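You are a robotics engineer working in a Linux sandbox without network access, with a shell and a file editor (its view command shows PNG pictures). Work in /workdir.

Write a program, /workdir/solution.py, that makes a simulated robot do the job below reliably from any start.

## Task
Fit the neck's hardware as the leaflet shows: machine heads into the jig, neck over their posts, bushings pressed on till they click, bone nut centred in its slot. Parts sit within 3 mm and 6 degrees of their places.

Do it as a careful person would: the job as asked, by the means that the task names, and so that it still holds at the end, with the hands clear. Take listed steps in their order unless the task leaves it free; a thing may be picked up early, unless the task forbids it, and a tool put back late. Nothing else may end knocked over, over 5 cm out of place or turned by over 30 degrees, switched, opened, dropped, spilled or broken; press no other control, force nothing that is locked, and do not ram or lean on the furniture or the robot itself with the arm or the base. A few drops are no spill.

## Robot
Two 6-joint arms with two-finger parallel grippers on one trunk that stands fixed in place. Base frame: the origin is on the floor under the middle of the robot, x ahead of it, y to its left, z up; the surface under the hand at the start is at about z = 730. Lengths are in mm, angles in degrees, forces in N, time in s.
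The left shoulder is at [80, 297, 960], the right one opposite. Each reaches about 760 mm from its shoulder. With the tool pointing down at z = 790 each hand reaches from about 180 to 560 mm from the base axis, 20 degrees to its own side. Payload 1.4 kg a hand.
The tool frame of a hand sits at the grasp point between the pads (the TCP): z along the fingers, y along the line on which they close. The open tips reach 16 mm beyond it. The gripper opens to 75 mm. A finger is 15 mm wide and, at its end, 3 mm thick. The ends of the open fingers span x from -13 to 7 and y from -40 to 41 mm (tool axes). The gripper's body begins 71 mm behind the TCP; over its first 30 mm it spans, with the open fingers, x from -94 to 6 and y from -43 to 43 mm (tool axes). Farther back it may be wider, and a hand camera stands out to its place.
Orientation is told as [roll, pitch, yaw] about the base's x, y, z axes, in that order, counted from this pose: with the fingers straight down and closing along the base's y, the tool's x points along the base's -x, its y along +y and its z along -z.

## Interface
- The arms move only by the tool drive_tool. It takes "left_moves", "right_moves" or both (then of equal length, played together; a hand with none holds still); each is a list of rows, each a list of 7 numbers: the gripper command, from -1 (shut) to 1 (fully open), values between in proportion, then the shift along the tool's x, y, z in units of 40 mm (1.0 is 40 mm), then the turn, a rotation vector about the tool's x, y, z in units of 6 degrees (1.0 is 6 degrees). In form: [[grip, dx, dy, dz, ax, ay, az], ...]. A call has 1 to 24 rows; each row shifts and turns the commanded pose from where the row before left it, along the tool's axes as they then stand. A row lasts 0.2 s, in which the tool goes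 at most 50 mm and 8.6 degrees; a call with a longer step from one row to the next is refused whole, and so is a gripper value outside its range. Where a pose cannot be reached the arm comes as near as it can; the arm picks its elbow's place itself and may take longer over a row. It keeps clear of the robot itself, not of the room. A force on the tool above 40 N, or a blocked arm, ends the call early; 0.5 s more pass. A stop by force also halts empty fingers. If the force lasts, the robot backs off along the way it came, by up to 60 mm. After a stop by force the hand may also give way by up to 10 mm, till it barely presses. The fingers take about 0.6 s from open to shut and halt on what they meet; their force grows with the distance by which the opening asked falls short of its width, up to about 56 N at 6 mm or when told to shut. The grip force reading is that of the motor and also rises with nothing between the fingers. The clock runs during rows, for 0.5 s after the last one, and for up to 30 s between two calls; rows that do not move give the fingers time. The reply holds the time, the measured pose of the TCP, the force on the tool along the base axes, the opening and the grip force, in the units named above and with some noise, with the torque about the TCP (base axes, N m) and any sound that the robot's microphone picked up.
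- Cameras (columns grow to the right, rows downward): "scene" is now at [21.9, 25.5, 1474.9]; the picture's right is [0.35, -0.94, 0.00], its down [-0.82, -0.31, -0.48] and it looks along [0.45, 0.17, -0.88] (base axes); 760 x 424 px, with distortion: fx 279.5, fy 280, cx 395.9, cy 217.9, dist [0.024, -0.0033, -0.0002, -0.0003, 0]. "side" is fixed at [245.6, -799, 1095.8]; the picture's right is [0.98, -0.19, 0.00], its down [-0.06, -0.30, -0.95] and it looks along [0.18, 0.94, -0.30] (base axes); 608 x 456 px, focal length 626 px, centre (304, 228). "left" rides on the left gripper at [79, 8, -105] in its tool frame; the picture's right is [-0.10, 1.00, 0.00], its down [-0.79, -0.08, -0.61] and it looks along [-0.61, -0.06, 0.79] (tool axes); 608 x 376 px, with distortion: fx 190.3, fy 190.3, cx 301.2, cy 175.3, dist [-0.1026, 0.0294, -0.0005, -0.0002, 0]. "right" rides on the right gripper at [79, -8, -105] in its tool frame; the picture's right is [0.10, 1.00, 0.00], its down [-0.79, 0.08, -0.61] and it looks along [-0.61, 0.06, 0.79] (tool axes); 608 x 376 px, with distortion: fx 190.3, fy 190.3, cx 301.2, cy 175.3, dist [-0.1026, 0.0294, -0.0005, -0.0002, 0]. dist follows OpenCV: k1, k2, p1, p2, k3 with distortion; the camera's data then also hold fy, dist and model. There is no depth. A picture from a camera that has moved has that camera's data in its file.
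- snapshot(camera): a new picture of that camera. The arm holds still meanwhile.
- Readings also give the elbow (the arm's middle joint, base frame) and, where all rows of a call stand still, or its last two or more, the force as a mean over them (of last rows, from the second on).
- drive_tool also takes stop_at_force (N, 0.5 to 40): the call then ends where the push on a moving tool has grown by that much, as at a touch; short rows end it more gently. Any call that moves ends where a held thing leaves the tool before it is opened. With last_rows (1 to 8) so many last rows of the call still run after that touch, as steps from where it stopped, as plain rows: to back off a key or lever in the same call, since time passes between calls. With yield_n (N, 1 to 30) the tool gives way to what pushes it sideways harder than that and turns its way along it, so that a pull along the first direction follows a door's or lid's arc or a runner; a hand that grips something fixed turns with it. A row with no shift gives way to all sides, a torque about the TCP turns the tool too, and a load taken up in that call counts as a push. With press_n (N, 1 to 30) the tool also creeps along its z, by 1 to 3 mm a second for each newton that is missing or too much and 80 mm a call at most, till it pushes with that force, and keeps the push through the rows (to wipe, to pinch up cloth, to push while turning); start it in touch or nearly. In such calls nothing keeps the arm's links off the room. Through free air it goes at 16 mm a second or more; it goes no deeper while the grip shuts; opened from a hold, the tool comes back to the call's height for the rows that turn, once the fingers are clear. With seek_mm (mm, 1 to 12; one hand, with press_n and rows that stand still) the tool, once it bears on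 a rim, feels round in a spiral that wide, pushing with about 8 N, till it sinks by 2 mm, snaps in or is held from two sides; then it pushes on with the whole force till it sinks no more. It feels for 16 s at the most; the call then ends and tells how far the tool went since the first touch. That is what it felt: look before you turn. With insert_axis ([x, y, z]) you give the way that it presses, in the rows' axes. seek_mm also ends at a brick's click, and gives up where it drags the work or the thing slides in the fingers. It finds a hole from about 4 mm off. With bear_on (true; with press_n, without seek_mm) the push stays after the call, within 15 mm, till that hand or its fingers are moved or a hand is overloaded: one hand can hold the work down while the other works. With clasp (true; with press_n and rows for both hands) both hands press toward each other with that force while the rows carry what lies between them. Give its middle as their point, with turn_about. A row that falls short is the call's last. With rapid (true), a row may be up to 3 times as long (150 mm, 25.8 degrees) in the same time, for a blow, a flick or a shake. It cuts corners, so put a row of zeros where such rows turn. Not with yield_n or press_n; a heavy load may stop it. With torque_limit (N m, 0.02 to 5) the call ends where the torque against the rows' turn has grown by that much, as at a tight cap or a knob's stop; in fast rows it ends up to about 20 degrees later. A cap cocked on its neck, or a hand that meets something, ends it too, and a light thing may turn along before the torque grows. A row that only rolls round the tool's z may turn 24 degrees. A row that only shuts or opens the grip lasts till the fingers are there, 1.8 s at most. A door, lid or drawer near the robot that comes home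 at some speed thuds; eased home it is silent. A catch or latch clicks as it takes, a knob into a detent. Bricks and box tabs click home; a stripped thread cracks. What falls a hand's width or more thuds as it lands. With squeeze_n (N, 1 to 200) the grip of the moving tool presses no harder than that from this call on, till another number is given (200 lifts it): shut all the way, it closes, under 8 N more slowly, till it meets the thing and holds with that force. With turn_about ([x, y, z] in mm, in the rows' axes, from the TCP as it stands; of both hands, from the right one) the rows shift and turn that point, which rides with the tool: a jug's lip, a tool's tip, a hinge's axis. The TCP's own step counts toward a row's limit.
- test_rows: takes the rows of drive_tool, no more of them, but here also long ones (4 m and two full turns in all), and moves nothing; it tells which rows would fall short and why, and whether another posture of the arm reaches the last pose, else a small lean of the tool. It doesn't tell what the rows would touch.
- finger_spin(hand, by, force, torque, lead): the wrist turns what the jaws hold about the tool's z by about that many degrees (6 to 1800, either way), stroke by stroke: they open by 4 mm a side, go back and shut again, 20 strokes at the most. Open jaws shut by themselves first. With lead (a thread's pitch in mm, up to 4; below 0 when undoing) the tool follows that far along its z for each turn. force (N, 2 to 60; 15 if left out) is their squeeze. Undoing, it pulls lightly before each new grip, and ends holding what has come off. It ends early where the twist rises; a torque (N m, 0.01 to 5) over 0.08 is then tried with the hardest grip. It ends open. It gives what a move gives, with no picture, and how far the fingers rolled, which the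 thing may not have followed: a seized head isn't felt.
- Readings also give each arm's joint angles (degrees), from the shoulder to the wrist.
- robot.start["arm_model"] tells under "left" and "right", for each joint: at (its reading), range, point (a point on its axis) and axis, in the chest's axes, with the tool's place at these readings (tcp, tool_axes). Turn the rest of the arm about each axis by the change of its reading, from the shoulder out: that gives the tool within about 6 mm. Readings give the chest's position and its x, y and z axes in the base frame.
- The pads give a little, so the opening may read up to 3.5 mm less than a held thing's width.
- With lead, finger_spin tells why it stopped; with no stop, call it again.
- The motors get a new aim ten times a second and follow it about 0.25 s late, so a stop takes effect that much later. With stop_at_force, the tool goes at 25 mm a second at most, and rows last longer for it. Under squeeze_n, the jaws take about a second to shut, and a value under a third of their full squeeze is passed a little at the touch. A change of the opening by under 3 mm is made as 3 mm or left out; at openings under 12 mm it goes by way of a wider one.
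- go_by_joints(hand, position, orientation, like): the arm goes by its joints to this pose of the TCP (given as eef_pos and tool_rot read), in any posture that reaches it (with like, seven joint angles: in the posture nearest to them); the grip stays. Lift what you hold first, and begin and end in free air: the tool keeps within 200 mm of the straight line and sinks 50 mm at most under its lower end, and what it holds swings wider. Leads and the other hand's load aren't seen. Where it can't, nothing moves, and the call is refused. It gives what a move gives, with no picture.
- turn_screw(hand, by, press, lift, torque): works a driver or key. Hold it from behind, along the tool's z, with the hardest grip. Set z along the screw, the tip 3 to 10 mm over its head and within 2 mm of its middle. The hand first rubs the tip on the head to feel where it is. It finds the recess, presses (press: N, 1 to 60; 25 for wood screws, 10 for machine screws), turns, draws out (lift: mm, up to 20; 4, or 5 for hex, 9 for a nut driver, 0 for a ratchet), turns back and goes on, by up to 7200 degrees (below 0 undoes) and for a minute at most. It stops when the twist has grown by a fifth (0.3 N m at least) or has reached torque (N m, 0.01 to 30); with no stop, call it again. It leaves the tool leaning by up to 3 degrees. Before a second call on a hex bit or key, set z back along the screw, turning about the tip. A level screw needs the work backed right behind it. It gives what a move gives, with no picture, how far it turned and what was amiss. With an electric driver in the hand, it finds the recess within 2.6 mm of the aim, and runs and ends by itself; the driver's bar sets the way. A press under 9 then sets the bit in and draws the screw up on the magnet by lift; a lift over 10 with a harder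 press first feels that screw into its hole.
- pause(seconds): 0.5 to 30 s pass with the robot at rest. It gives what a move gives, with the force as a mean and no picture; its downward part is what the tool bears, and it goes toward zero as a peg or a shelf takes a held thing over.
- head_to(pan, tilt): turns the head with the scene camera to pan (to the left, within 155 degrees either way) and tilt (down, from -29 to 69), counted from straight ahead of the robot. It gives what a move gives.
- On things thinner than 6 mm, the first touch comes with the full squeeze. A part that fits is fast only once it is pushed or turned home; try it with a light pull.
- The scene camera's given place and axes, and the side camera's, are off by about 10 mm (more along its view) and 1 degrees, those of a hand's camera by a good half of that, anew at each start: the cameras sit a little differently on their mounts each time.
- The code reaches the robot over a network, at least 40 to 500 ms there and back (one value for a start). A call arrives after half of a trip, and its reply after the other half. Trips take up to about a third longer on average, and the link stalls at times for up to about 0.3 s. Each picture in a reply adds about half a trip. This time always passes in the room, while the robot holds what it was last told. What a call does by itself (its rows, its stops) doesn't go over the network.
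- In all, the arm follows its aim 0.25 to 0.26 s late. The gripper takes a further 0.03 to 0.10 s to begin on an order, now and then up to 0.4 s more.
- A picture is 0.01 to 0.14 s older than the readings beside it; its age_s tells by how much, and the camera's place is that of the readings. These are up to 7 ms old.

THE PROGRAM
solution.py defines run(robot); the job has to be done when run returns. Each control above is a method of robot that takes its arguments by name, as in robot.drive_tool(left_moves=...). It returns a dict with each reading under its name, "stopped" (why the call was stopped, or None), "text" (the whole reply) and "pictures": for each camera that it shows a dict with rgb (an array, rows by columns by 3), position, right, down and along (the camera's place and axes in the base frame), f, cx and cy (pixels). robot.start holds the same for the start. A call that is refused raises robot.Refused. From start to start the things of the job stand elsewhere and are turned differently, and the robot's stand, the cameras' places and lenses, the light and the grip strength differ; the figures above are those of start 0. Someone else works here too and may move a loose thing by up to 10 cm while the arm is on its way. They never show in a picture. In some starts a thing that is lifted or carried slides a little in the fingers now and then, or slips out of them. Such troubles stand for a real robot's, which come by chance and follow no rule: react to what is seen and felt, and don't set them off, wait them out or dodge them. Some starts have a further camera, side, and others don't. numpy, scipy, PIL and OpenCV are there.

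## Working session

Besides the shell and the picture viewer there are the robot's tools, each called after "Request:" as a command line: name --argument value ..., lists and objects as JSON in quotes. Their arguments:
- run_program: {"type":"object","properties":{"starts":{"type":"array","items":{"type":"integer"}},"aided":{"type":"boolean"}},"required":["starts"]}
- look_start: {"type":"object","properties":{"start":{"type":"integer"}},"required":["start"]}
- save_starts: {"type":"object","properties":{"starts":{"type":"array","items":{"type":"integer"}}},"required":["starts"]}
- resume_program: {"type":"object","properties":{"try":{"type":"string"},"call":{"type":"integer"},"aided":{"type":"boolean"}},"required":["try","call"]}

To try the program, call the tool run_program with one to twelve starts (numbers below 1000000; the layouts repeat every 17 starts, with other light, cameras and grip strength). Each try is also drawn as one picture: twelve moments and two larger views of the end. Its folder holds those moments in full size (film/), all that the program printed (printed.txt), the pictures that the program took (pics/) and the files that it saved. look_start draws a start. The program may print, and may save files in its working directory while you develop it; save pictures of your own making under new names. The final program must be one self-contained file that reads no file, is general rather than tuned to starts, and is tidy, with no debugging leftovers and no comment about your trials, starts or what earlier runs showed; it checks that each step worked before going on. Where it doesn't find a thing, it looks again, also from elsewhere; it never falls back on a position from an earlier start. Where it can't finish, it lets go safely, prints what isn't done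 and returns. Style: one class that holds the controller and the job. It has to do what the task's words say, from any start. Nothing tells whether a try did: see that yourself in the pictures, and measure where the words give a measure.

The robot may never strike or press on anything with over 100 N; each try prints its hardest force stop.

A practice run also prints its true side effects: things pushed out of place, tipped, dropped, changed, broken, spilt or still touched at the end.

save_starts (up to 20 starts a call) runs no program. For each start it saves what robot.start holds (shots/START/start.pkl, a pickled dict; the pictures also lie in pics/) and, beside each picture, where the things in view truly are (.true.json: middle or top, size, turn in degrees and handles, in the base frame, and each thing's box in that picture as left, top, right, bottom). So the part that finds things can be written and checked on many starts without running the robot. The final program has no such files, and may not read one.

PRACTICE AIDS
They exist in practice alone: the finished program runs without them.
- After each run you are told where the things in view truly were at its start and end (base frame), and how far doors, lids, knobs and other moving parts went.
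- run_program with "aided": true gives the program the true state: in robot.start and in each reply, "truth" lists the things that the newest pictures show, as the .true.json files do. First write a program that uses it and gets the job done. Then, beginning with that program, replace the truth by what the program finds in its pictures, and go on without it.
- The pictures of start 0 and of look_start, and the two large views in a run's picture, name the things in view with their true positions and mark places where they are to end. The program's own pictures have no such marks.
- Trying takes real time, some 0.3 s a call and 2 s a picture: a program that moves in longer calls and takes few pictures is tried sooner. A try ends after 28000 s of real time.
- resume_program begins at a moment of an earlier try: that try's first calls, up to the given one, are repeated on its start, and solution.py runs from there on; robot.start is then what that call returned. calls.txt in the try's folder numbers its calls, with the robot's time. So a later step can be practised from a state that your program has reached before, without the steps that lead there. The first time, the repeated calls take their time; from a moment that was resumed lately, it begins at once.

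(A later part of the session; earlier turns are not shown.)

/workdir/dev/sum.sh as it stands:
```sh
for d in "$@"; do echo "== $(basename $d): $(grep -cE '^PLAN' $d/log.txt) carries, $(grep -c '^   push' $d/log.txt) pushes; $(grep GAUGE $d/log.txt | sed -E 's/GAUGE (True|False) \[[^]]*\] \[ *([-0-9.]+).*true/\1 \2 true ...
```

Request:
run_program --starts '[100,107,108,109,110,111,112,113,114,115,116,117]'

```text
start 100: the program ran to its end; ended at 1525 s after 732 calls; force stops 0; side effects: none; picture: runs/045_start100/film.png
truly, at the start (base frame, mm): maple guitar neck middle [426.0, 247.0, 765.0], turned -90.0 degrees; treble machine head middle [520.0, 177.0, 757.0], turned -86.0 degrees; treble machine head middle [520.0, 126.0, 757.0], turned -95.0 degrees; treble machine head middle [520.0, 71.0, 757.0], turned -88.0 degrees; bass machine head middle [520.0, 20.0, 757.0], turned -86.0 degrees; bass machine head middle [537.0, -75.0, 757.0], turned -84.0 degrees; bass machine head middle [440.0, -115.0, 757.0], turned -131.0 degrees; bone string nut middle [523.0, 370.0, 752.0], turned -90.0 degrees; brass bushing middle [502.0, 312.0, 752.0], turned 90.0 degrees; brass bushing middle [502.0, 272.0, 752.0], turned 90.0 degrees; brass bushing middle [502.0, 232.0, 752.0], turned 90.0 degrees; brass bushing middle [544.0, 312.0, 752.0], turned 90.0 degrees; brass bushing middle [544.0, 272.0, 752.0], turned 90.0 degrees; brass bushing middle [544.0, 232.0, 752.0], turned 90.0 degrees; green job board middle [544.0, 250.0, 741.0], turned -90.0 degrees; headstock jig middle [640.0, 256.0, 758.0], turned -90.0 degrees
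truly, at the end (base frame, mm): maple guitar neck middle [616.0, 247.0, 777.0], turned -94.0 degrees; treble machine head middle [561.0, 8.0, 772.0], turned -94.0 degrees; treble machine head middle [563.0, 45.0, 772.0], turned -94.0 degrees; treble machine head middle [558.0, -28.0, 772.0], turned -94.0 degrees; bass machine head middle [632.0, -34.0, 772.0], turned -94.0 degrees; bass machine head middle [637.0, 40.0, 772.0], turned -94.0 degrees; bass machine head middle [635.0, 3.0, 772.0], turned -94.0 degrees; bone string nut middle [604.0, 100.0, 789.0], turned -94.0 degrees; brass bushing middle [574.0, -27.0, 778.0], turned 47.0 degrees; brass bushing middle [577.0, 9.0, 778.0], turned 61.0 degrees; brass bushing middle [622.0, 43.0, 778.0], turned 92.0 degrees; brass bushing middle [580.0, 46.0, 778.0], turned 72.0 degrees; brass bushing middle [616.0, -31.0, 778.0], turned 47.0 degrees; brass bushing middle [619.0, 6.0, 778.0], turned 44.0 degrees; green job board middle [544.0, 250.0, 741.0], turned -90.0 degrees; headstock jig middle [615.0, 256.0, 758.0], turned -94.0 degrees

start 107: the program ran to its end; ended at 1001 s after 475 calls; force stops 0; side effects: none; picture: runs/045_start107/film.png
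truly, at the start (base frame, mm): maple guitar neck middle [326.0, 97.0, 765.0], turned -90.0 degrees; treble machine head middle [420.0, 27.0, 757.0], turned -86.0 degrees; treble machine head middle [420.0, -24.0, 757.0], turned -95.0 degrees; treble machine head middle [420.0, -79.0, 757.0], turned -88.0 degrees; bass machine head middle [420.0, -130.0, 757.0], turned -86.0 degrees; bass machine head middle [420.0, -186.0, 757.0], turned -95.0 degrees; bass machine head middle [416.0, -267.0, 757.0], turned 98.0 degrees; bone string nut middle [423.0, 220.0, 752.0], turned -90.0 degrees; brass bushing middle [402.0, 162.0, 752.0], turned 90.0 degrees; brass bushing middle [402.0, 122.0, 752.0], turned 90.0 degrees; brass bushing middle [402.0, 82.0, 752.0], turned 90.0 degrees; brass bushing middle [444.0, 162.0, 752.0], turned 90.0 degrees; brass bushing middle [444.0, 122.0, 752.0], turned 90.0 degrees; brass bushing middle [444.0, 82.0, 752.0], turned 90.0 degrees; green job board middle [444.0, 100.0, 741.0], turned -90.0 degrees; headstock jig middle [540.0, 106.0, 758.0], turned -90.0 degrees
truly, at the end (base frame, mm): maple guitar neck middle [541.0, 97.0, 777.0], turned -90.0 degrees; treble machine head middle [504.0, -146.0, 772.0], turned -90.0 degrees; treble machine head middle [504.0, -182.0, 772.0], turned -90.0 degrees; treble machine head middle [504.0, -108.0, 772.0], turned -91.0 degrees; bass machine head middle [578.0, -109.0, 772.0], turned -91.0 degrees; bass machine head middle [578.0, -146.0, 772.0], turned -90.0 degrees; bass machine head middle [578.0, -183.0, 772.0], turned -90.0 degrees; bone string nut middle [541.0, -51.0, 789.0], turned -90.0 degrees; brass bushing middle [520.0, -180.0, 778.0], turned 37.0 degrees; brass bushing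 middle [520.0, -143.0, 778.0], turned 40.0 degrees; brass bushing middle [562.0, -180.0, 778.0], turned 60.0 degrees; brass bushing middle [520.0, -106.0, 778.0], turned 52.0 degrees; brass bushing middle [562.0, -143.0, 778.0], turned 60.0 degrees; brass bushing middle [562.0, -106.0, 778.0], turned 75.0 degrees; yellow power plug middle [543.0, -449.0, 736.0], turned 92.0 degrees; white power plug middle [582.0, -414.0, 736.0], turned 91.0 degrees

start 108: the program ran to its end; ended at 1115 s after 555 calls; force stops 0; side effects: none; picture: runs/045_start108/film.png
truly, at the start (base frame, mm): maple guitar neck middle [326.0, 97.0, 765.0], turned -90.0 degrees; treble machine head middle [420.0, 27.0, 757.0], turned -86.0 degrees; treble machine head middle [420.0, -24.0, 757.0], turned -95.0 degrees; treble machine head middle [420.0, -79.0, 757.0], turned -88.0 degrees; bass machine head middle [420.0, -130.0, 757.0], turned -86.0 degrees; bass machine head middle [420.0, -186.0, 757.0], turned -95.0 degrees; bass machine head middle [373.0, -286.0, 753.0], turned 171.0 degrees; bone string nut middle [423.0, 220.0, 752.0], turned -90.0 degrees; brass bushing middle [402.0, 162.0, 752.0], turned 90.0 degrees; brass bushing middle [402.0, 122.0, 752.0], turned 90.0 degrees; brass bushing middle [402.0, 82.0, 752.0], turned 90.0 degrees; brass bushing middle [444.0, 162.0, 752.0], turned 90.0 degrees; brass bushing middle [444.0, 122.0, 752.0], turned 90.0 degrees; brass bushing middle [444.0, 82.0, 752.0], turned 90.0 degrees; green job board middle [444.0, 100.0, 741.0], turned -90.0 degrees; headstock jig middle [540.0, 106.0, 758.0], turned -90.0 degrees
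truly, at the end (base frame, mm): maple guitar neck middle [540.0, 97.0, 777.0], turned -90.0 degrees; treble machine head middle [504.0, -145.0, 772.0], turned -89.0 degrees; treble machine head middle [504.0, -182.0, 772.0], turned -90.0 degrees; treble machine head middle [504.0, -108.0, 772.0], turned -89.0 degrees; bass machine head middle [578.0, -108.0, 772.0], turned -90.0 degrees; bass machine head middle [578.0, -145.0, 772.0], turned -91.0 degrees; bass machine head middle [578.0, -182.0, 772.0], turned -90.0 degrees; bone string nut middle [540.0, -50.0, 789.0], turned -90.0 degrees; brass bushing middle [520.0, -180.0, 778.0], turned 22.0 degrees; brass bushing middle [520.0, -106.0, 778.0], turned 79.0 degrees; brass bushing middle [562.0, -142.0, 778.0], turned 62.0 degrees; brass bushing middle [520.0, -143.0, 778.0], turned 41.0 degrees; brass bushing middle [562.0, -179.0, 778.0], turned 64.0 degrees; brass bushing middle [562.0, -105.0, 778.0], turned 62.0 degrees; yellow power plug middle [543.0, -449.0, 736.0], turned 92.0 degrees; white power plug middle [582.0, -414.0, 736.0], turned 91.0 degrees

start 109: the program ran to its end; ended at 1373 s after 492 calls; force stops 0; side effects: none; picture: runs/045_start109/film.png
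truly, at the start (base frame, mm): maple guitar neck middle [426.0, 197.0, 765.0], turned -90.0 degrees; treble machine head middle [498.0, 133.0, 757.0], turned 166.0 degrees; treble machine head middle [520.0, 76.0, 757.0], turned -95.0 degrees; treble machine head middle [537.0, 17.0, 757.0], turned -79.0 degrees; bass machine head middle [520.0, -30.0, 757.0], turned -86.0 degrees; bass machine head middle [447.0, -193.0, 748.0], turned -116.0 degrees; bass machine head middle [520.0, -136.0, 757.0], turned -88.0 degrees; bone string nut middle [523.0, 320.0, 752.0], turned -90.0 degrees; brass bushing middle [502.0, 262.0, 752.0], turned 90.0 degrees; brass bushing middle [502.0, 222.0, 752.0], turned 90.0 degrees; brass bushing middle [502.0, 182.0, 752.0], turned 90.0 degrees; brass bushing middle [544.0, 262.0, 752.0], turned 90.0 degrees; brass bushing middle [544.0, 222.0, 752.0], turned 90.0 degrees; brass bushing middle [544.0, 182.0, 752.0], turned 90.0 degrees; green job board middle [544.0, 200.0, 741.0], turned -90.0 degrees; headstock jig middle [640.0, 206.0, 758.0], turned -90.0 degrees
truly, at the end (base frame, mm): maple guitar neck middle [426.0, 197.0, 765.0], turned -90.0 degrees; treble machine head middle [560.0, -83.0, 772.0], turned -93.0 degrees; treble machine head middle [565.0, -9.0, 772.0], turned -92.0 degrees; treble machine head middle [563.0, -47.0, 772.0], turned -93.0 degrees; bass machine head middle [482.0, -117.0, 757.0], turned 173.0 degrees; bass machine head middle [506.0, -130.0, 760.0], turned -94.0 degrees; bass machine head middle [639.0, -14.0, 772.0], turned -94.0 degrees; bone string nut middle [523.0, 320.0, 752.0], turned -90.0 degrees; brass bushing middle [502.0, 262.0, 752.0], turned 90.0 degrees; brass bushing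 middle [502.0, 222.0, 752.0], turned 90.0 degrees; brass bushing middle [502.0, 182.0, 752.0], turned 90.0 degrees; brass bushing middle [544.0, 262.0, 752.0], turned 90.0 degrees; brass bushing middle [544.0, 222.0, 752.0], turned 90.0 degrees; brass bushing middle [544.0, 182.0, 752.0], turned 90.0 degrees; yellow power plug middle [643.0, -349.0, 736.0], turned 92.0 degrees; white power plug middle [682.0, -314.0, 736.0], turned 91.0 degrees
gave up 'too much trouble: a machine head is not to be found'

start 110: the program ran to its end; ended at 1290 s after 595 calls; force stops 0; side effects: none; picture: runs/045_start110/film.png
truly, at the start (base frame, mm): maple guitar neck middle [426.0, 247.0, 765.0], turned -90.0 degrees; treble machine head middle [507.0, 181.0, 757.0], turned 125.0 degrees; treble machine head middle [520.0, 126.0, 757.0], turned -95.0 degrees; treble machine head middle [547.0, 58.0, 757.0], turned -134.0 degrees; bass machine head middle [435.0, -141.0, 752.0], turned -145.0 degrees; bass machine head middle [505.0, -41.0, 757.0], turned -29.0 degrees; bass machine head middle [502.0, -115.0, 757.0], turned -134.0 degrees; bone string nut middle [523.0, 370.0, 752.0], turned -90.0 degrees; brass bushing middle [502.0, 312.0, 752.0], turned 90.0 degrees; brass bushing middle [502.0, 272.0, 752.0], turned 90.0 degrees; brass bushing middle [502.0, 232.0, 752.0], turned 90.0 degrees; brass bushing middle [544.0, 312.0, 752.0], turned 90.0 degrees; brass bushing middle [544.0, 272.0, 752.0], turned 90.0 degrees; brass bushing middle [544.0, 232.0, 752.0], turned 90.0 degrees; green job board middle [544.0, 250.0, 741.0], turned -90.0 degrees; yellow power plug middle [643.0, -299.0, 736.0], turned 92.0 degrees
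truly, at the end (base frame, mm): maple guitar neck middle [614.0, 246.0, 777.0], turned -94.0 degrees; treble machine head middle [559.0, -30.0, 772.0], turned -94.0 degrees; treble machine head middle [564.0, 44.0, 772.0], turned -94.0 degrees; treble machine head middle [561.0, 7.0, 772.0], turned -94.0 degrees; bass machine head middle [635.0, 2.0, 772.0], turned -94.0 degrees; bass machine head middle [633.0, -34.0, 772.0], turned -94.0 degrees; bass machine head middle [638.0, 39.0, 772.0], turned -94.0 degrees; bone string nut middle [604.0, 99.0, 789.0], turned -94.0 degrees; brass bushing middle [577.0, 8.0, 778.0], turned 56.0 degrees; brass bushing middle [575.0, -29.0, 778.0], turned 56.0 degrees; brass bushing middle [619.0, 6.0, 778.0], turned 57.0 degrees; brass bushing middle [580.0, 45.0, 778.0], turned 71.0 degrees; brass bushing middle [617.0, -31.0, 778.0], turned 51.0 degrees; brass bushing middle [622.0, 42.0, 778.0], turned 73.0 degrees; green job board middle [544.0, 250.0, 741.0], turned -90.0 degrees; headstock jig middle [614.0, 255.0, 758.0], turned -94.0 degrees

start 111: the program ran to its end; ended at 983 s after 507 calls; force stops 0; side effects: none; picture: runs/045_start111/film.png
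truly, at the start (base frame, mm): maple guitar neck middle [276.0, 97.0, 765.0], turned -90.0 degrees; treble machine head middle [370.0, 27.0, 757.0], turned -86.0 degrees; treble machine head middle [370.0, -24.0, 757.0], turned -95.0 degrees; treble machine head middle [370.0, -79.0, 757.0], turned -88.0 degrees; bass machine head middle [375.0, -135.0, 757.0], turned 138.0 degrees; bass machine head middle [280.0, -285.0, 753.0], turned 172.0 degrees; bass machine head middle [357.0, -235.0, 757.0], turned -74.0 degrees; bone string nut middle [373.0, 220.0, 752.0], turned -90.0 degrees; brass bushing middle [352.0, 162.0, 752.0], turned 90.0 degrees; brass bushing middle [352.0, 122.0, 752.0], turned 90.0 degrees; brass bushing middle [352.0, 82.0, 752.0], turned 90.0 degrees; brass bushing middle [394.0, 162.0, 752.0], turned 90.0 degrees; brass bushing middle [394.0, 122.0, 752.0], turned 90.0 degrees; brass bushing middle [394.0, 82.0, 752.0], turned 90.0 degrees; green job board middle [394.0, 100.0, 741.0], turned -90.0 degrees; headstock jig middle [490.0, 106.0, 758.0], turned -90.0 degrees
truly, at the end (base frame, mm): maple guitar neck middle [491.0, 97.0, 777.0], turned -90.0 degrees; treble machine head middle [454.0, -145.0, 772.0], turned -90.0 degrees; treble machine head middle [454.0, -183.0, 772.0], turned -90.0 degrees; treble machine head middle [454.0, -108.0, 772.0], turned -90.0 degrees; bass machine head middle [528.0, -182.0, 772.0], turned -90.0 degrees; bass machine head middle [528.0, -145.0, 772.0], turned -90.0 degrees; bass machine head middle [528.0, -108.0, 772.0], turned -90.0 degrees; bone string nut middle [491.0, -51.0, 789.0], turned -90.0 degrees; brass bushing middle [470.0, -106.0, 778.0], turned 51.0 degrees; brass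 bushing middle [470.0, -180.0, 778.0], turned 42.0 degrees; brass bushing middle [512.0, -143.0, 778.0], turned 61.0 degrees; brass bushing middle [470.0, -143.0, 778.0], turned 41.0 degrees; brass bushing middle [512.0, -106.0, 778.0], turned 59.0 degrees; brass bushing middle [512.0, -180.0, 778.0], turned 60.0 degrees; yellow power plug middle [493.0, -449.0, 736.0], turned 92.0 degrees; white power plug middle [532.0, -414.0, 736.0], turned 91.0 degrees

start 112: the program ran to its end; ended at 1160 s after 576 calls; force stops 0; side effects: none; picture: runs/045_start112/film.png
truly, at the start (base frame, mm): maple guitar neck middle [326.0, 147.0, 765.0], turned -90.0 degrees; treble machine head middle [420.0, 77.0, 757.0], turned -86.0 degrees; treble machine head middle [420.0, 26.0, 757.0], turned -95.0 degrees; treble machine head middle [420.0, -29.0, 757.0], turned -88.0 degrees; bass machine head middle [420.0, -80.0, 757.0], turned -86.0 degrees; bass machine head middle [420.0, -135.0, 757.0], turned -95.0 degrees; bass machine head middle [377.0, -218.0, 757.0], turned 83.0 degrees; bone string nut middle [423.0, 270.0, 752.0], turned -90.0 degrees; brass bushing middle [402.0, 212.0, 752.0], turned 90.0 degrees; brass bushing middle [402.0, 172.0, 752.0], turned 90.0 degrees; brass bushing middle [402.0, 132.0, 752.0], turned 90.0 degrees; brass bushing middle [444.0, 212.0, 752.0], turned 90.0 degrees; brass bushing middle [444.0, 172.0, 752.0], turned 90.0 degrees; brass bushing middle [444.0, 132.0, 752.0], turned 90.0 degrees; green job board middle [444.0, 150.0, 741.0], turned -90.0 degrees; headstock jig middle [540.0, 156.0, 758.0], turned -90.0 degrees
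truly, at the end (base frame, mm): maple guitar neck middle [540.0, 147.0, 777.0], turned -90.0 degrees; treble machine head middle [504.0, -95.0, 772.0], turned -90.0 degrees; treble machine head middle [504.0, -132.0, 772.0], turned -90.0 degrees; treble machine head middle [504.0, -58.0, 772.0], turned -90.0 degrees; bass machine head middle [578.0, -58.0, 772.0], turned -90.0 degrees; bass machine head middle [578.0, -95.0, 772.0], turned -90.0 degrees; bass machine head middle [578.0, -132.0, 772.0], turned -90.0 degrees; bone string nut middle [542.0, -1.0, 789.0], turned -90.0 degrees; brass bushing middle [520.0, -130.0, 778.0], turned 36.0 degrees; brass bushing middle [520.0, -56.0, 778.0], turned 53.0 degrees; brass bushing middle [562.0, -92.0, 778.0], turned 61.0 degrees; brass bushing middle [520.0, -93.0, 778.0], turned 49.0 degrees; brass bushing middle [562.0, -129.0, 778.0], turned 36.0 degrees; brass bushing middle [562.0, -55.0, 778.0], turned 75.0 degrees; yellow power plug middle [543.0, -399.0, 736.0], turned 92.0 degrees; white power plug middle [582.0, -364.0, 736.0], turned 91.0 degrees

start 113: the program ran to its end; ended at 1200 s after 648 calls; force stops 0; side effects: none; picture: runs/045_start113/film.png
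truly, at the start (base frame, mm): maple guitar neck middle [326.0, 97.0, 765.0], turned -90.0 degrees; treble machine head middle [435.0, 45.0, 757.0], turned 80.0 degrees; treble machine head middle [420.0, -24.0, 757.0], turned -95.0 degrees; treble machine head middle [408.0, -75.0, 757.0], turned 86.0 degrees; bass machine head middle [420.0, -130.0, 757.0], turned -86.0 degrees; bass machine head middle [420.0, -186.0, 757.0], turned -95.0 degrees; bass machine head middle [336.0, -268.0, 757.0], turned 104.0 degrees; bone string nut middle [423.0, 220.0, 752.0], turned -90.0 degrees; brass bushing middle [402.0, 162.0, 752.0], turned 90.0 degrees; brass bushing middle [402.0, 122.0, 752.0], turned 90.0 degrees; brass bushing middle [402.0, 82.0, 752.0], turned 90.0 degrees; brass bushing middle [444.0, 162.0, 752.0], turned 90.0 degrees; brass bushing middle [444.0, 122.0, 752.0], turned 90.0 degrees; brass bushing middle [444.0, 82.0, 752.0], turned 90.0 degrees; green job board middle [444.0, 100.0, 741.0], turned -90.0 degrees; headstock jig middle [540.0, 106.0, 758.0], turned -90.0 degrees
truly, at the end (base frame, mm): maple guitar neck middle [540.0, 98.0, 777.0], turned -90.0 degrees; treble machine head middle [503.0, -108.0, 772.0], turned -90.0 degrees; treble machine head middle [503.0, -182.0, 772.0], turned -90.0 degrees; treble machine head middle [503.0, -145.0, 772.0], turned -90.0 degrees; bass machine head middle [577.0, -108.0, 772.0], turned -90.0 degrees; bass machine head middle [578.0, -145.0, 772.0], turned -90.0 degrees; bass machine head middle [577.0, -182.0, 772.0], turned -90.0 degrees; bone string nut middle [540.0, -50.0, 789.0], turned -90.0 degrees; brass bushing middle [519.0, -105.0, 778.0], turned 60.0 degrees; brass bushing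 middle [519.0, -142.0, 778.0], turned 60.0 degrees; brass bushing middle [561.0, -142.0, 778.0], turned 61.0 degrees; brass bushing middle [520.0, -179.0, 778.0], turned 42.0 degrees; brass bushing middle [562.0, -179.0, 778.0], turned 57.0 degrees; brass bushing middle [561.0, -105.0, 778.0], turned 39.0 degrees; yellow power plug middle [543.0, -449.0, 736.0], turned 92.0 degrees; white power plug middle [582.0, -414.0, 736.0], turned 91.0 degrees

start 114: the program ran to its end; ended at 992 s after 528 calls; force stops 0; side effects: none; picture: runs/045_start114/film.png
truly, at the start (base frame, mm): maple guitar neck middle [276.0, 247.0, 765.0], turned -90.0 degrees; treble machine head middle [370.0, 177.0, 757.0], turned -86.0 degrees; treble machine head middle [370.0, 126.0, 757.0], turned -95.0 degrees; treble machine head middle [401.0, 35.0, 757.0], turned -144.0 degrees; bass machine head middle [388.0, -39.0, 757.0], turned -123.0 degrees; bass machine head middle [381.0, -141.0, 752.0], turned -176.0 degrees; bass machine head middle [285.0, -96.0, 757.0], turned -90.0 degrees; bone string nut middle [373.0, 370.0, 752.0], turned -90.0 degrees; brass bushing middle [352.0, 312.0, 752.0], turned 90.0 degrees; brass bushing middle [352.0, 272.0, 752.0], turned 90.0 degrees; brass bushing middle [352.0, 232.0, 752.0], turned 90.0 degrees; brass bushing middle [394.0, 312.0, 752.0], turned 90.0 degrees; brass bushing middle [394.0, 272.0, 752.0], turned 90.0 degrees; brass bushing middle [394.0, 232.0, 752.0], turned 90.0 degrees; green job board middle [394.0, 250.0, 741.0], turned -90.0 degrees; headstock jig middle [490.0, 256.0, 758.0], turned -90.0 degrees
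truly, at the end (base frame, mm): maple guitar neck middle [489.0, 246.0, 777.0], turned -90.0 degrees; treble machine head middle [453.0, 41.0, 772.0], turned -90.0 degrees; treble machine head middle [453.0, 4.0, 772.0], turned -90.0 degrees; treble machine head middle [453.0, -33.0, 772.0], turned -90.0 degrees; bass machine head middle [527.0, 4.0, 772.0], turned -90.0 degrees; bass machine head middle [527.0, -33.0, 772.0], turned -90.0 degrees; bass machine head middle [527.0, 41.0, 772.0], turned -90.0 degrees; bone string nut middle [489.0, 98.0, 789.0], turned -90.0 degrees; brass bushing middle [469.0, 6.0, 778.0], turned 60.0 degrees; brass bushing middle [469.0, 43.0, 778.0], turned 60.0 degrees; brass bushing middle [511.0, 6.0, 778.0], turned 82.0 degrees; brass bushing middle [470.0, -31.0, 778.0], turned 46.0 degrees; brass bushing middle [512.0, -31.0, 778.0], turned 59.0 degrees; brass bushing middle [511.0, 43.0, 778.0], turned 67.0 degrees; green job board middle [394.0, 250.0, 741.0], turned -90.0 degrees; yellow power plug middle [493.0, -299.0, 736.0], turned 92.0 degrees

start 115: the program ran to its end; ended at 1186 s after 533 calls; force stops 0; side effects: none; picture: runs/045_start115/film.png
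truly, at the start (base frame, mm): maple guitar neck middle [376.0, 97.0, 765.0], turned -90.0 degrees; treble machine head middle [470.0, 27.0, 757.0], turned -86.0 degrees; treble machine head middle [470.0, -24.0, 757.0], turned -95.0 degrees; treble machine head middle [470.0, -79.0, 757.0], turned -88.0 degrees; bass machine head middle [470.0, -130.0, 757.0], turned -86.0 degrees; bass machine head middle [473.0, -196.0, 757.0], turned -128.0 degrees; bass machine head middle [394.0, -270.0, 757.0], turned 144.0 degrees; bone string nut middle [473.0, 220.0, 752.0], turned -90.0 degrees; brass bushing middle [452.0, 162.0, 752.0], turned 90.0 degrees; brass bushing middle [452.0, 122.0, 752.0], turned 90.0 degrees; brass bushing middle [452.0, 82.0, 752.0], turned 90.0 degrees; brass bushing middle [494.0, 162.0, 752.0], turned 90.0 degrees; brass bushing middle [494.0, 122.0, 752.0], turned 90.0 degrees; brass bushing middle [494.0, 82.0, 752.0], turned 90.0 degrees; green job board middle [494.0, 100.0, 741.0], turned -90.0 degrees; headstock jig middle [590.0, 106.0, 758.0], turned -90.0 degrees
truly, at the end (base frame, mm): maple guitar neck middle [590.0, 97.0, 777.0], turned -90.0 degrees; treble machine head middle [554.0, -145.0, 772.0], turned -90.0 degrees; treble machine head middle [554.0, -182.0, 772.0], turned -90.0 degrees; treble machine head middle [554.0, -108.0, 772.0], turned -90.0 degrees; bass machine head middle [628.0, -108.0, 772.0], turned -90.0 degrees; bass machine head middle [628.0, -145.0, 772.0], turned -90.0 degrees; bass machine head middle [628.0, -182.0, 772.0], turned -90.0 degrees; bone string nut middle [591.0, -50.0, 789.0], turned -90.0 degrees; brass bushing middle [570.0, -106.0, 778.0], turned 36.0 degrees; brass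 bushing middle [570.0, -143.0, 778.0], turned 59.0 degrees; brass bushing middle [612.0, -143.0, 778.0], turned 61.0 degrees; brass bushing middle [570.0, -180.0, 778.0], turned 37.0 degrees; brass bushing middle [612.0, -180.0, 778.0], turned 63.0 degrees; brass bushing middle [612.0, -106.0, 778.0], turned 61.0 degrees; yellow power plug middle [593.0, -449.0, 736.0], turned 92.0 degrees; white power plug middle [632.0, -414.0, 736.0], turned 91.0 degrees

start 116: the program ran to its end; ended at 1036 s after 541 calls; force stops 0; side effects: none; picture: runs/045_start116/film.png
truly, at the start (base frame, mm): maple guitar neck middle [376.0, 97.0, 765.0], turned -90.0 degrees; treble machine head middle [470.0, 27.0, 757.0], turned -86.0 degrees; treble machine head middle [470.0, -24.0, 757.0], turned -95.0 degrees; treble machine head middle [470.0, -79.0, 757.0], turned -88.0 degrees; bass machine head middle [470.0, -130.0, 757.0], turned -86.0 degrees; bass machine head middle [474.0, -225.0, 757.0], turned -95.0 degrees; bass machine head middle [382.0, -285.0, 753.0], turned 150.0 degrees; bone string nut middle [473.0, 220.0, 752.0], turned -90.0 degrees; brass bushing middle [452.0, 162.0, 752.0], turned 90.0 degrees; brass bushing middle [452.0, 122.0, 752.0], turned 90.0 degrees; brass bushing middle [452.0, 82.0, 752.0], turned 90.0 degrees; brass bushing middle [494.0, 162.0, 752.0], turned 90.0 degrees; brass bushing middle [494.0, 122.0, 752.0], turned 90.0 degrees; brass bushing middle [494.0, 82.0, 752.0], turned 90.0 degrees; green job board middle [494.0, 100.0, 741.0], turned -90.0 degrees; headstock jig middle [590.0, 106.0, 758.0], turned -90.0 degrees
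truly, at the end (base frame, mm): maple guitar neck middle [582.0, 97.0, 777.0], turned -91.0 degrees; treble machine head middle [540.0, -182.0, 772.0], turned -91.0 degrees; treble machine head middle [540.0, -145.0, 772.0], turned -91.0 degrees; treble machine head middle [541.0, -108.0, 772.0], turned -91.0 degrees; bass machine head middle [614.0, -146.0, 772.0], turned -91.0 degrees; bass machine head middle [615.0, -109.0, 772.0], turned -91.0 degrees; bass machine head middle [614.0, -183.0, 772.0], turned -91.0 degrees; bone string nut middle [580.0, -51.0, 789.0], turned -91.0 degrees; brass bushing middle [557.0, -106.0, 778.0], turned 49.0 degrees; brass bushing middle [556.0, -143.0, 778.0], turned 59.0 degrees; brass bushing middle [599.0, -106.0, 778.0], turned 60.0 degrees; brass bushing middle [556.0, -180.0, 778.0], turned 32.0 degrees; brass bushing middle [598.0, -143.0, 778.0], turned 34.0 degrees; brass bushing middle [598.0, -180.0, 778.0], turned 59.0 degrees; yellow power plug middle [593.0, -449.0, 736.0], turned 92.0 degrees; white power plug middle [632.0, -414.0, 736.0], turned 91.0 degrees

start 117: the program ran to its end; ended at 1220 s after 652 calls; force stops 0; side effects: none; picture: runs/045_start117/film.png
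truly, at the start (base frame, mm): maple guitar neck middle [426.0, 247.0, 765.0], turned -90.0 degrees; treble machine head middle [520.0, 177.0, 757.0], turned -86.0 degrees; treble machine head middle [520.0, 126.0, 757.0], turned -95.0 degrees; treble machine head middle [520.0, 71.0, 757.0], turned -88.0 degrees; bass machine head middle [520.0, 20.0, 757.0], turned -86.0 degrees; bass machine head middle [537.0, -75.0, 757.0], turned -84.0 degrees; bass machine head middle [440.0, -115.0, 757.0], turned -131.0 degrees; bone string nut middle [523.0, 370.0, 752.0], turned -90.0 degrees; brass bushing middle [502.0, 312.0, 752.0], turned 90.0 degrees; brass bushing middle [502.0, 272.0, 752.0], turned 90.0 degrees; brass bushing middle [502.0, 232.0, 752.0], turned 90.0 degrees; brass bushing middle [544.0, 312.0, 752.0], turned 90.0 degrees; brass bushing middle [544.0, 272.0, 752.0], turned 90.0 degrees; brass bushing middle [544.0, 232.0, 752.0], turned 90.0 degrees; green job board middle [544.0, 250.0, 741.0], turned -90.0 degrees; headstock jig middle [640.0, 256.0, 758.0], turned -90.0 degrees
truly, at the end (base frame, mm): maple guitar neck middle [615.0, 247.0, 777.0], turned -95.0 degrees; treble machine head middle [558.0, 9.0, 772.0], turned -94.0 degrees; treble machine head middle [561.0, 46.0, 772.0], turned -94.0 degrees; treble machine head middle [555.0, -28.0, 772.0], turned -95.0 degrees; bass machine head middle [628.0, -34.0, 772.0], turned -94.0 degrees; bass machine head middle [635.0, 40.0, 772.0], turned -94.0 degrees; bass machine head middle [632.0, 4.0, 772.0], turned -94.0 degrees; bone string nut middle [601.0, 100.0, 789.0], turned -94.0 degrees; brass bushing middle [574.0, 10.0, 778.0], turned 56.0 degrees; brass bushing middle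 [577.0, 47.0, 778.0], turned 72.0 degrees; brass bushing middle [616.0, 7.0, 778.0], turned 80.0 degrees; brass bushing middle [571.0, -27.0, 778.0], turned 52.0 degrees; brass bushing middle [613.0, -30.0, 778.0], turned 45.0 degrees; brass bushing middle [619.0, 43.0, 778.0], turned 76.0 degrees; green job board middle [544.0, 250.0, 741.0], turned -90.0 degrees; headstock jig middle [613.0, 256.0, 758.0], turned -94.0 degrees
truly, parts that move: mailer left front ear turns from 90 (shut) to 0 (open) degrees: -0 at the start, -0 to -0 on the way, -0 at the end; mailer right front ear turns from 90 (shut) to 0 (open) degrees: -0 at the start, -0 to -0 on the way, -0 at the end
```

```bash
cd /workdir && sh dev/sum.sh runs/045_* 2>&1 | tail -60; grep -E "MARK|PLAN|TROUBLE|STANDUP|SETDOWN|SEARCH|choose|GAVE UP|CRASH|FINISHED|!!" runs/045_start109/log.txt | head -100
```

```text
== 045_start100: 23 carries, 6 pushes; True -0.7 true nan;
TROUBLE a machine head does not go into its place call 186 view 41
TROUBLE a machine head is not where it was call 220 view 50
TROUBLE a bushing is not where it was call 411 view 102
== 045_start107: 16 carries, 6 pushes; True 0. true nan;
== 045_start108: 19 carries, 6 pushes; True 0.1 true nan;
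TROUBLE a machine head does not go into its place call 111 view 24
TROUBLE a machine head is not where it was call 122 view 26
== 045_start109: 11 carries, 0 pushes; 
TROUBLE a machine head is not where it was call 235 view 54
TROUBLE a machine head is not where it was call 242 view 56
TROUBLE a machine head is not to be found call 311 view 73
TROUBLE a machine head is not to be found call 369 view 90
TROUBLE a machine head is not to be found call 432 view 107
TROUBLE a machine head is not to be found call 492 view 124
GAVE UP    ~~~~~~^^
NOT FINISHED
== 045_start110: 19 carries, 6 pushes; True -0.3 true nan;
TROUBLE a machine head is not where it was call 137 view 30
== 045_start111: 16 carries, 6 pushes; True -0. true nan;
== 045_start112: 18 carries, 6 pushes; True 0.9 true nan;
== 045_start113: 20 carries, 6 pushes; True 0.1 true nan;
TROUBLE a machine head is not where it was call 106 view 23
   !! stopped in row 7 (right hand): the held thing left the tool; the commanded pose is now the measured one 
TROUBLE the right arm was stopped: None call 281 view 71
== 045_start114: 18 carries, 6 pushes; True -0.9 true nan;
TROUBLE the left arm was stopped: None call 116 view 26
TROUBLE the neck is not where it was call 235 view 58
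   !! stopped in row 4 (left hand): the held thing left the tool; the commanded pose is now the measured one [
TROUBLE the left arm was stopped: None call 287 view 75
== 045_start115: 17 carries, 6 pushes; True 0.2 true nan;
== 045_start116: 19 carries, 6 pushes; True 0.5 true nan;
== 045_start117: 19 carries, 6 pushes; True -1.4 true nan;
SEARCH None
   choose bass9 True [-40.4 -334.0 -0.0 y2.0 l0.0] 
   choose bass10 True [-111.6 -381.1 -4.4 y-25.3 l8.5] 
   choose bass11 False [-38.2 -226.2 0.0 y-90.0 l0.0] 
   choose bass11 False [-37.9 -225.9 0.0 y-97.5 l0.0] 
   choose bass11 False [-22.2 -187.8 0.0 y-157.5 l0.0] 
   choose bass11 False [-21.0 -188.0 0.0 y-165.0 l0.0] 
   choose bass11 False [-38.8 -228.7 0.0 y112.5 l0.0] 
   choose bass11 False [-39.2 -228.6 0.0 y105.0 l0.0] 
   choose treb11 True [-8.1 -122.7 -0.0 y174.9 l0.0] 
   choose treb12 True [7.9 -177.5 0.0 y-170.0 l0.0] 
   choose bass13 True [-40.1 -228.3 0.0 y4.2 l0.0] 
   choose treb14 True [-48.2 -82.8 0.0 y75.9 l0.0] 
   choose bush15 True [-42.5 22.2 8.0 y-0.0 l0.0] 
   choose bush16 True [-42.4 62.2 8.0 y-0.0 l0.0] 
   choose bush17 True [-0.6 22.2 8.0 y-0.0 l0.0] 
   choose bush18 True [-42.5 -17.8 8.0 y-0.0 l0.0] 
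   choose bush19 True [-0.7 62.2 8.0 y0.0 l0.0] 
   choose bush20 True [-0.6 -17.8 8.0 y-0.0 l0.0] 
   choose nut8 True [-21.5 120.4 8.0 y0.1 l0.0] 
MARK draw call=20 t=52.9
MARK carry call=20 t=52.9
PLAN treb12 [546.1 30.1 738.6 y-169.1 l0.0] left from [543.3 32.0 773.8 y-34 t25] to boar5 [477.9 460.7 773.8 y16 t25] cpu 1.0
MARK draw call=40 t=98.6
MARK carry call=40 t=98.6
PLAN bass13 [498.2 -20.3 738.8 y5.2 l0.0] right from [497.8 -23.0 774.3 y80 t20] to boar5 [505.3 -31.7 774.3 y1 t20] cpu 2.0
MARK draw call=62 t=151.3
MARK draw call=78 t=184.3
MARK carry call=78 t=184.3
PLAN treb11 [527.3 86.7 739.4 y175.9 l0.0] right from [523.8 83.7 773.9 y41 t35] to jig6 [569.1 -1.1 788.9 y42 t35] cpu 1.3
MARK carry call=98 t=226.1
PLAN treb12 [479.8 463.4 739.5 y-119.2 l0.0] left from [478.0 462.3 775.3 y31 t15] to boar5 [492.8 60.4 775.2 y-29 t15] cpu 1.8
MARK carry call=118 t=276.4
PLAN treb12 [493.4 57.9 739.5 y-179.1 l0.0] right from [490.5 56.1 774.8 y31 t25] to jig6 [566.9 -36.7 789.7 y27 t25] cpu 0.6
MARK carry call=146 t=335.7
PLAN treb14 [484.8 125.8 739.7 y76.9 l0.0] left from [484.2 127.8 775.5 y-73 t15] to boar5 [491.6 58.2 775.4 y16 t15] cpu 2.5
MARK carry call=168 t=391.2
PLAN treb14 [494.5 58.3 739.7 y166.0 l0.0] right from [491.6 56.5 774.9 y31 t25] to jig6 [565.5 -74.4 789.8 y42 t25] cpu 0.5
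MARK carry call=192 t=443.8
PLAN bass9 [496.2 -125.1 739.7 y2.8 l0.0] right from [491.9 -127.9 773.8 y33 t40] to jig6 [608.5 -2.6 788.7 y27 t40] cpu 1.6
MARK carry call=214 t=491.9
PLAN bass10 [425.5 -173.0 735.4 y-24.1 l8.1] right from [425.7 -177.7 770.9 y4 t12] to boar5 [474.2 -121.3 775.5 y31 t15] cpu 2.4
MARK carry call=232 t=535.2
PLAN bass10 [476.5 -117.2 739.9 y1.4 l0.0] right from [472.6 -119.5 774.4 y31 t35] to jig6 [606.3 -36.6 789.2 y28 t35] cpu 2.5
TROUBLE a machine head is not where it was call 235 view 54
MARK trouble call=235 t=541.8
SEARCH [ -59.26 -327.37    0.  ]
   choose bass10 False [-57.8 -299.5 0.0 y-97.5 l0.0] 
   choose bass10 True [-57.5 -300.9 0.0 y-98.9 l0.0] 
MARK carry call=238 t=548.6
PLAN bass13 [502.9 -25.0 739.9 y-73.6 l0.0] right from [498.9 -22.8 774.4 y-29 t35] to jig6 [606.8 -37.6 789.2 y43 t35] cpu 2.0
TROUBLE a machine head is not where it was call 242 view 56
MARK trouble call=242 t=561.0
SEARCH [ -30.36 -235.94    0.  ]
   choose bass13 False [152.6 -184.8 0.0 y-120.0 l0.0] 
   choose bass13/side False [-35.4 -335.1 0.0 y172.5 l0.0] 
   choose bass13/side False [-35.4 -335.1 0.0 y172.5 l0.0] 
   choose bass13/side False [-34.0 -330.9 0.0 y-172.5 l0.0] 
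   choose bass13/side False [-34.0 -330.9 0.0 y-172.5 l0.0] 
   choose bass13 False [54.1 -266.6 25.4 y91.8 l20.0] 
   choose bass13 False [58.7 -269.2 23.1 y99.2 l20.0] 
   choose bass13 False [74.1 -314.3 10.3 y81.5 l20.0] 
   choose bass13 False [79.0 -316.2 8.7 y89.1 l20.0] 
   choose bass13 False [55.7 -265.1 25.0 y-98.1 l20.0] 
   choose bass13 False [55.5 -265.6 24.9 y-90.8 l20.0] 
   choose bass13 False [36.6 -216.0 25.4 y-53.0 l20.0] 
   choose bass13 False [67.6 -241.2 16.4 y-97.4 l20.0] 
   choose bass13/side False [-34.8 -336.5 0.0 y172.5 l0.0] 
   choose bass13/side False [-34.8 -336.5 0.0 y172.5 l0.0] 
   choose bass13 False [65.3 -289.5 19.4 y-91.4 l20.0] 
   choose bass13 False [78.4 -317.8 13.4 y96.3 l20.0] 
   choose bass13 False [8.3 -340.3 0.0 y-180.0 l0.0] 
   choose bass13 False [63.4 -291.4 20.3 y91.1 l20.0] 
   choose bass13 False [7.0 -343.9 0.0 y172.5 l0.0] 
   choose bass13 False [62.4 -291.4 20.8 y76.7 l20.0] 
   choose bass13 False [32.0 -255.9 25.4 y0.5 l20.0] 
   choose bass13 False [33.6 -251.8 25.1 y-7.4 l20.0] 
   choose bass13/side False [-34.0 -338.0 0.0 y-180.0 l0.0] 
   choose bass13/side False [-34.0 -338.0 0.0 y-180.0 l0.0] 
   choose bass13/side False [-32.6 -332.5 0.0 y172.5 l0.0] 
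   choose bass13/side False [-32.6 -332.5 0.0 y172.5 l0.0] 
   choose bass13 False [66.0 -288.5 19.5 y-90.8 l20.0] 
   choose bass13 False [65.7 -288.5 19.7 y-83.9 l20.0] 
   choose bass13 False [65.0 -256.5 21.1 y0.6 l20.0] 
   choose bass13 False [62.5 -290.9 22.3 y91.7 l20.0] 
   choose bass13 False [126.1 -213.6 6.1 y172.5 l20.0] 
   choose bass13 False [66.0 -254.3 19.4 y-7.1 l20.0] 
   choose bass13 False [59.4 -291.7 24.5 y8.1 l20.0] 
   choose bass13 False [47.8 -211.3 18.6 y-99.2 l20.0] 
   choose bass13/side False [60.1 -290.3 20.9 y82.5 l0.0] 
   choose bass13/side False [60.1 -290.3 20.9 y82.5 l0.0] 
   choose bass13/side False [61.2 -291.4 20.9 y105.0 l0.0] 
   choose bass13/side False [61.2 -291.4 20.9 y105.0 l0.0] 
   choose bass13 False [31.4 -232.2 26.4 y-0.9 l20.0] 
   choose bass13 False [34.5 -234.5 23.2 y16.8 l20.0] 
   choose bass13 False [38.4 -209.7 25.8 y-53.5 l20.0] 
   choose bass13 False [7.1 -345.8 0.0 y172.5 l0.0] 
   choose bass13 False [5.9 -348.9 0.0 y165.0 l0.0] 
   choose bass13 False [-23.2 -338.3 0.0 y90.0 l0.0] 
   choose bass13 False [-182.7 -320.6 -9.0 y-82.5 l0.0] 
```

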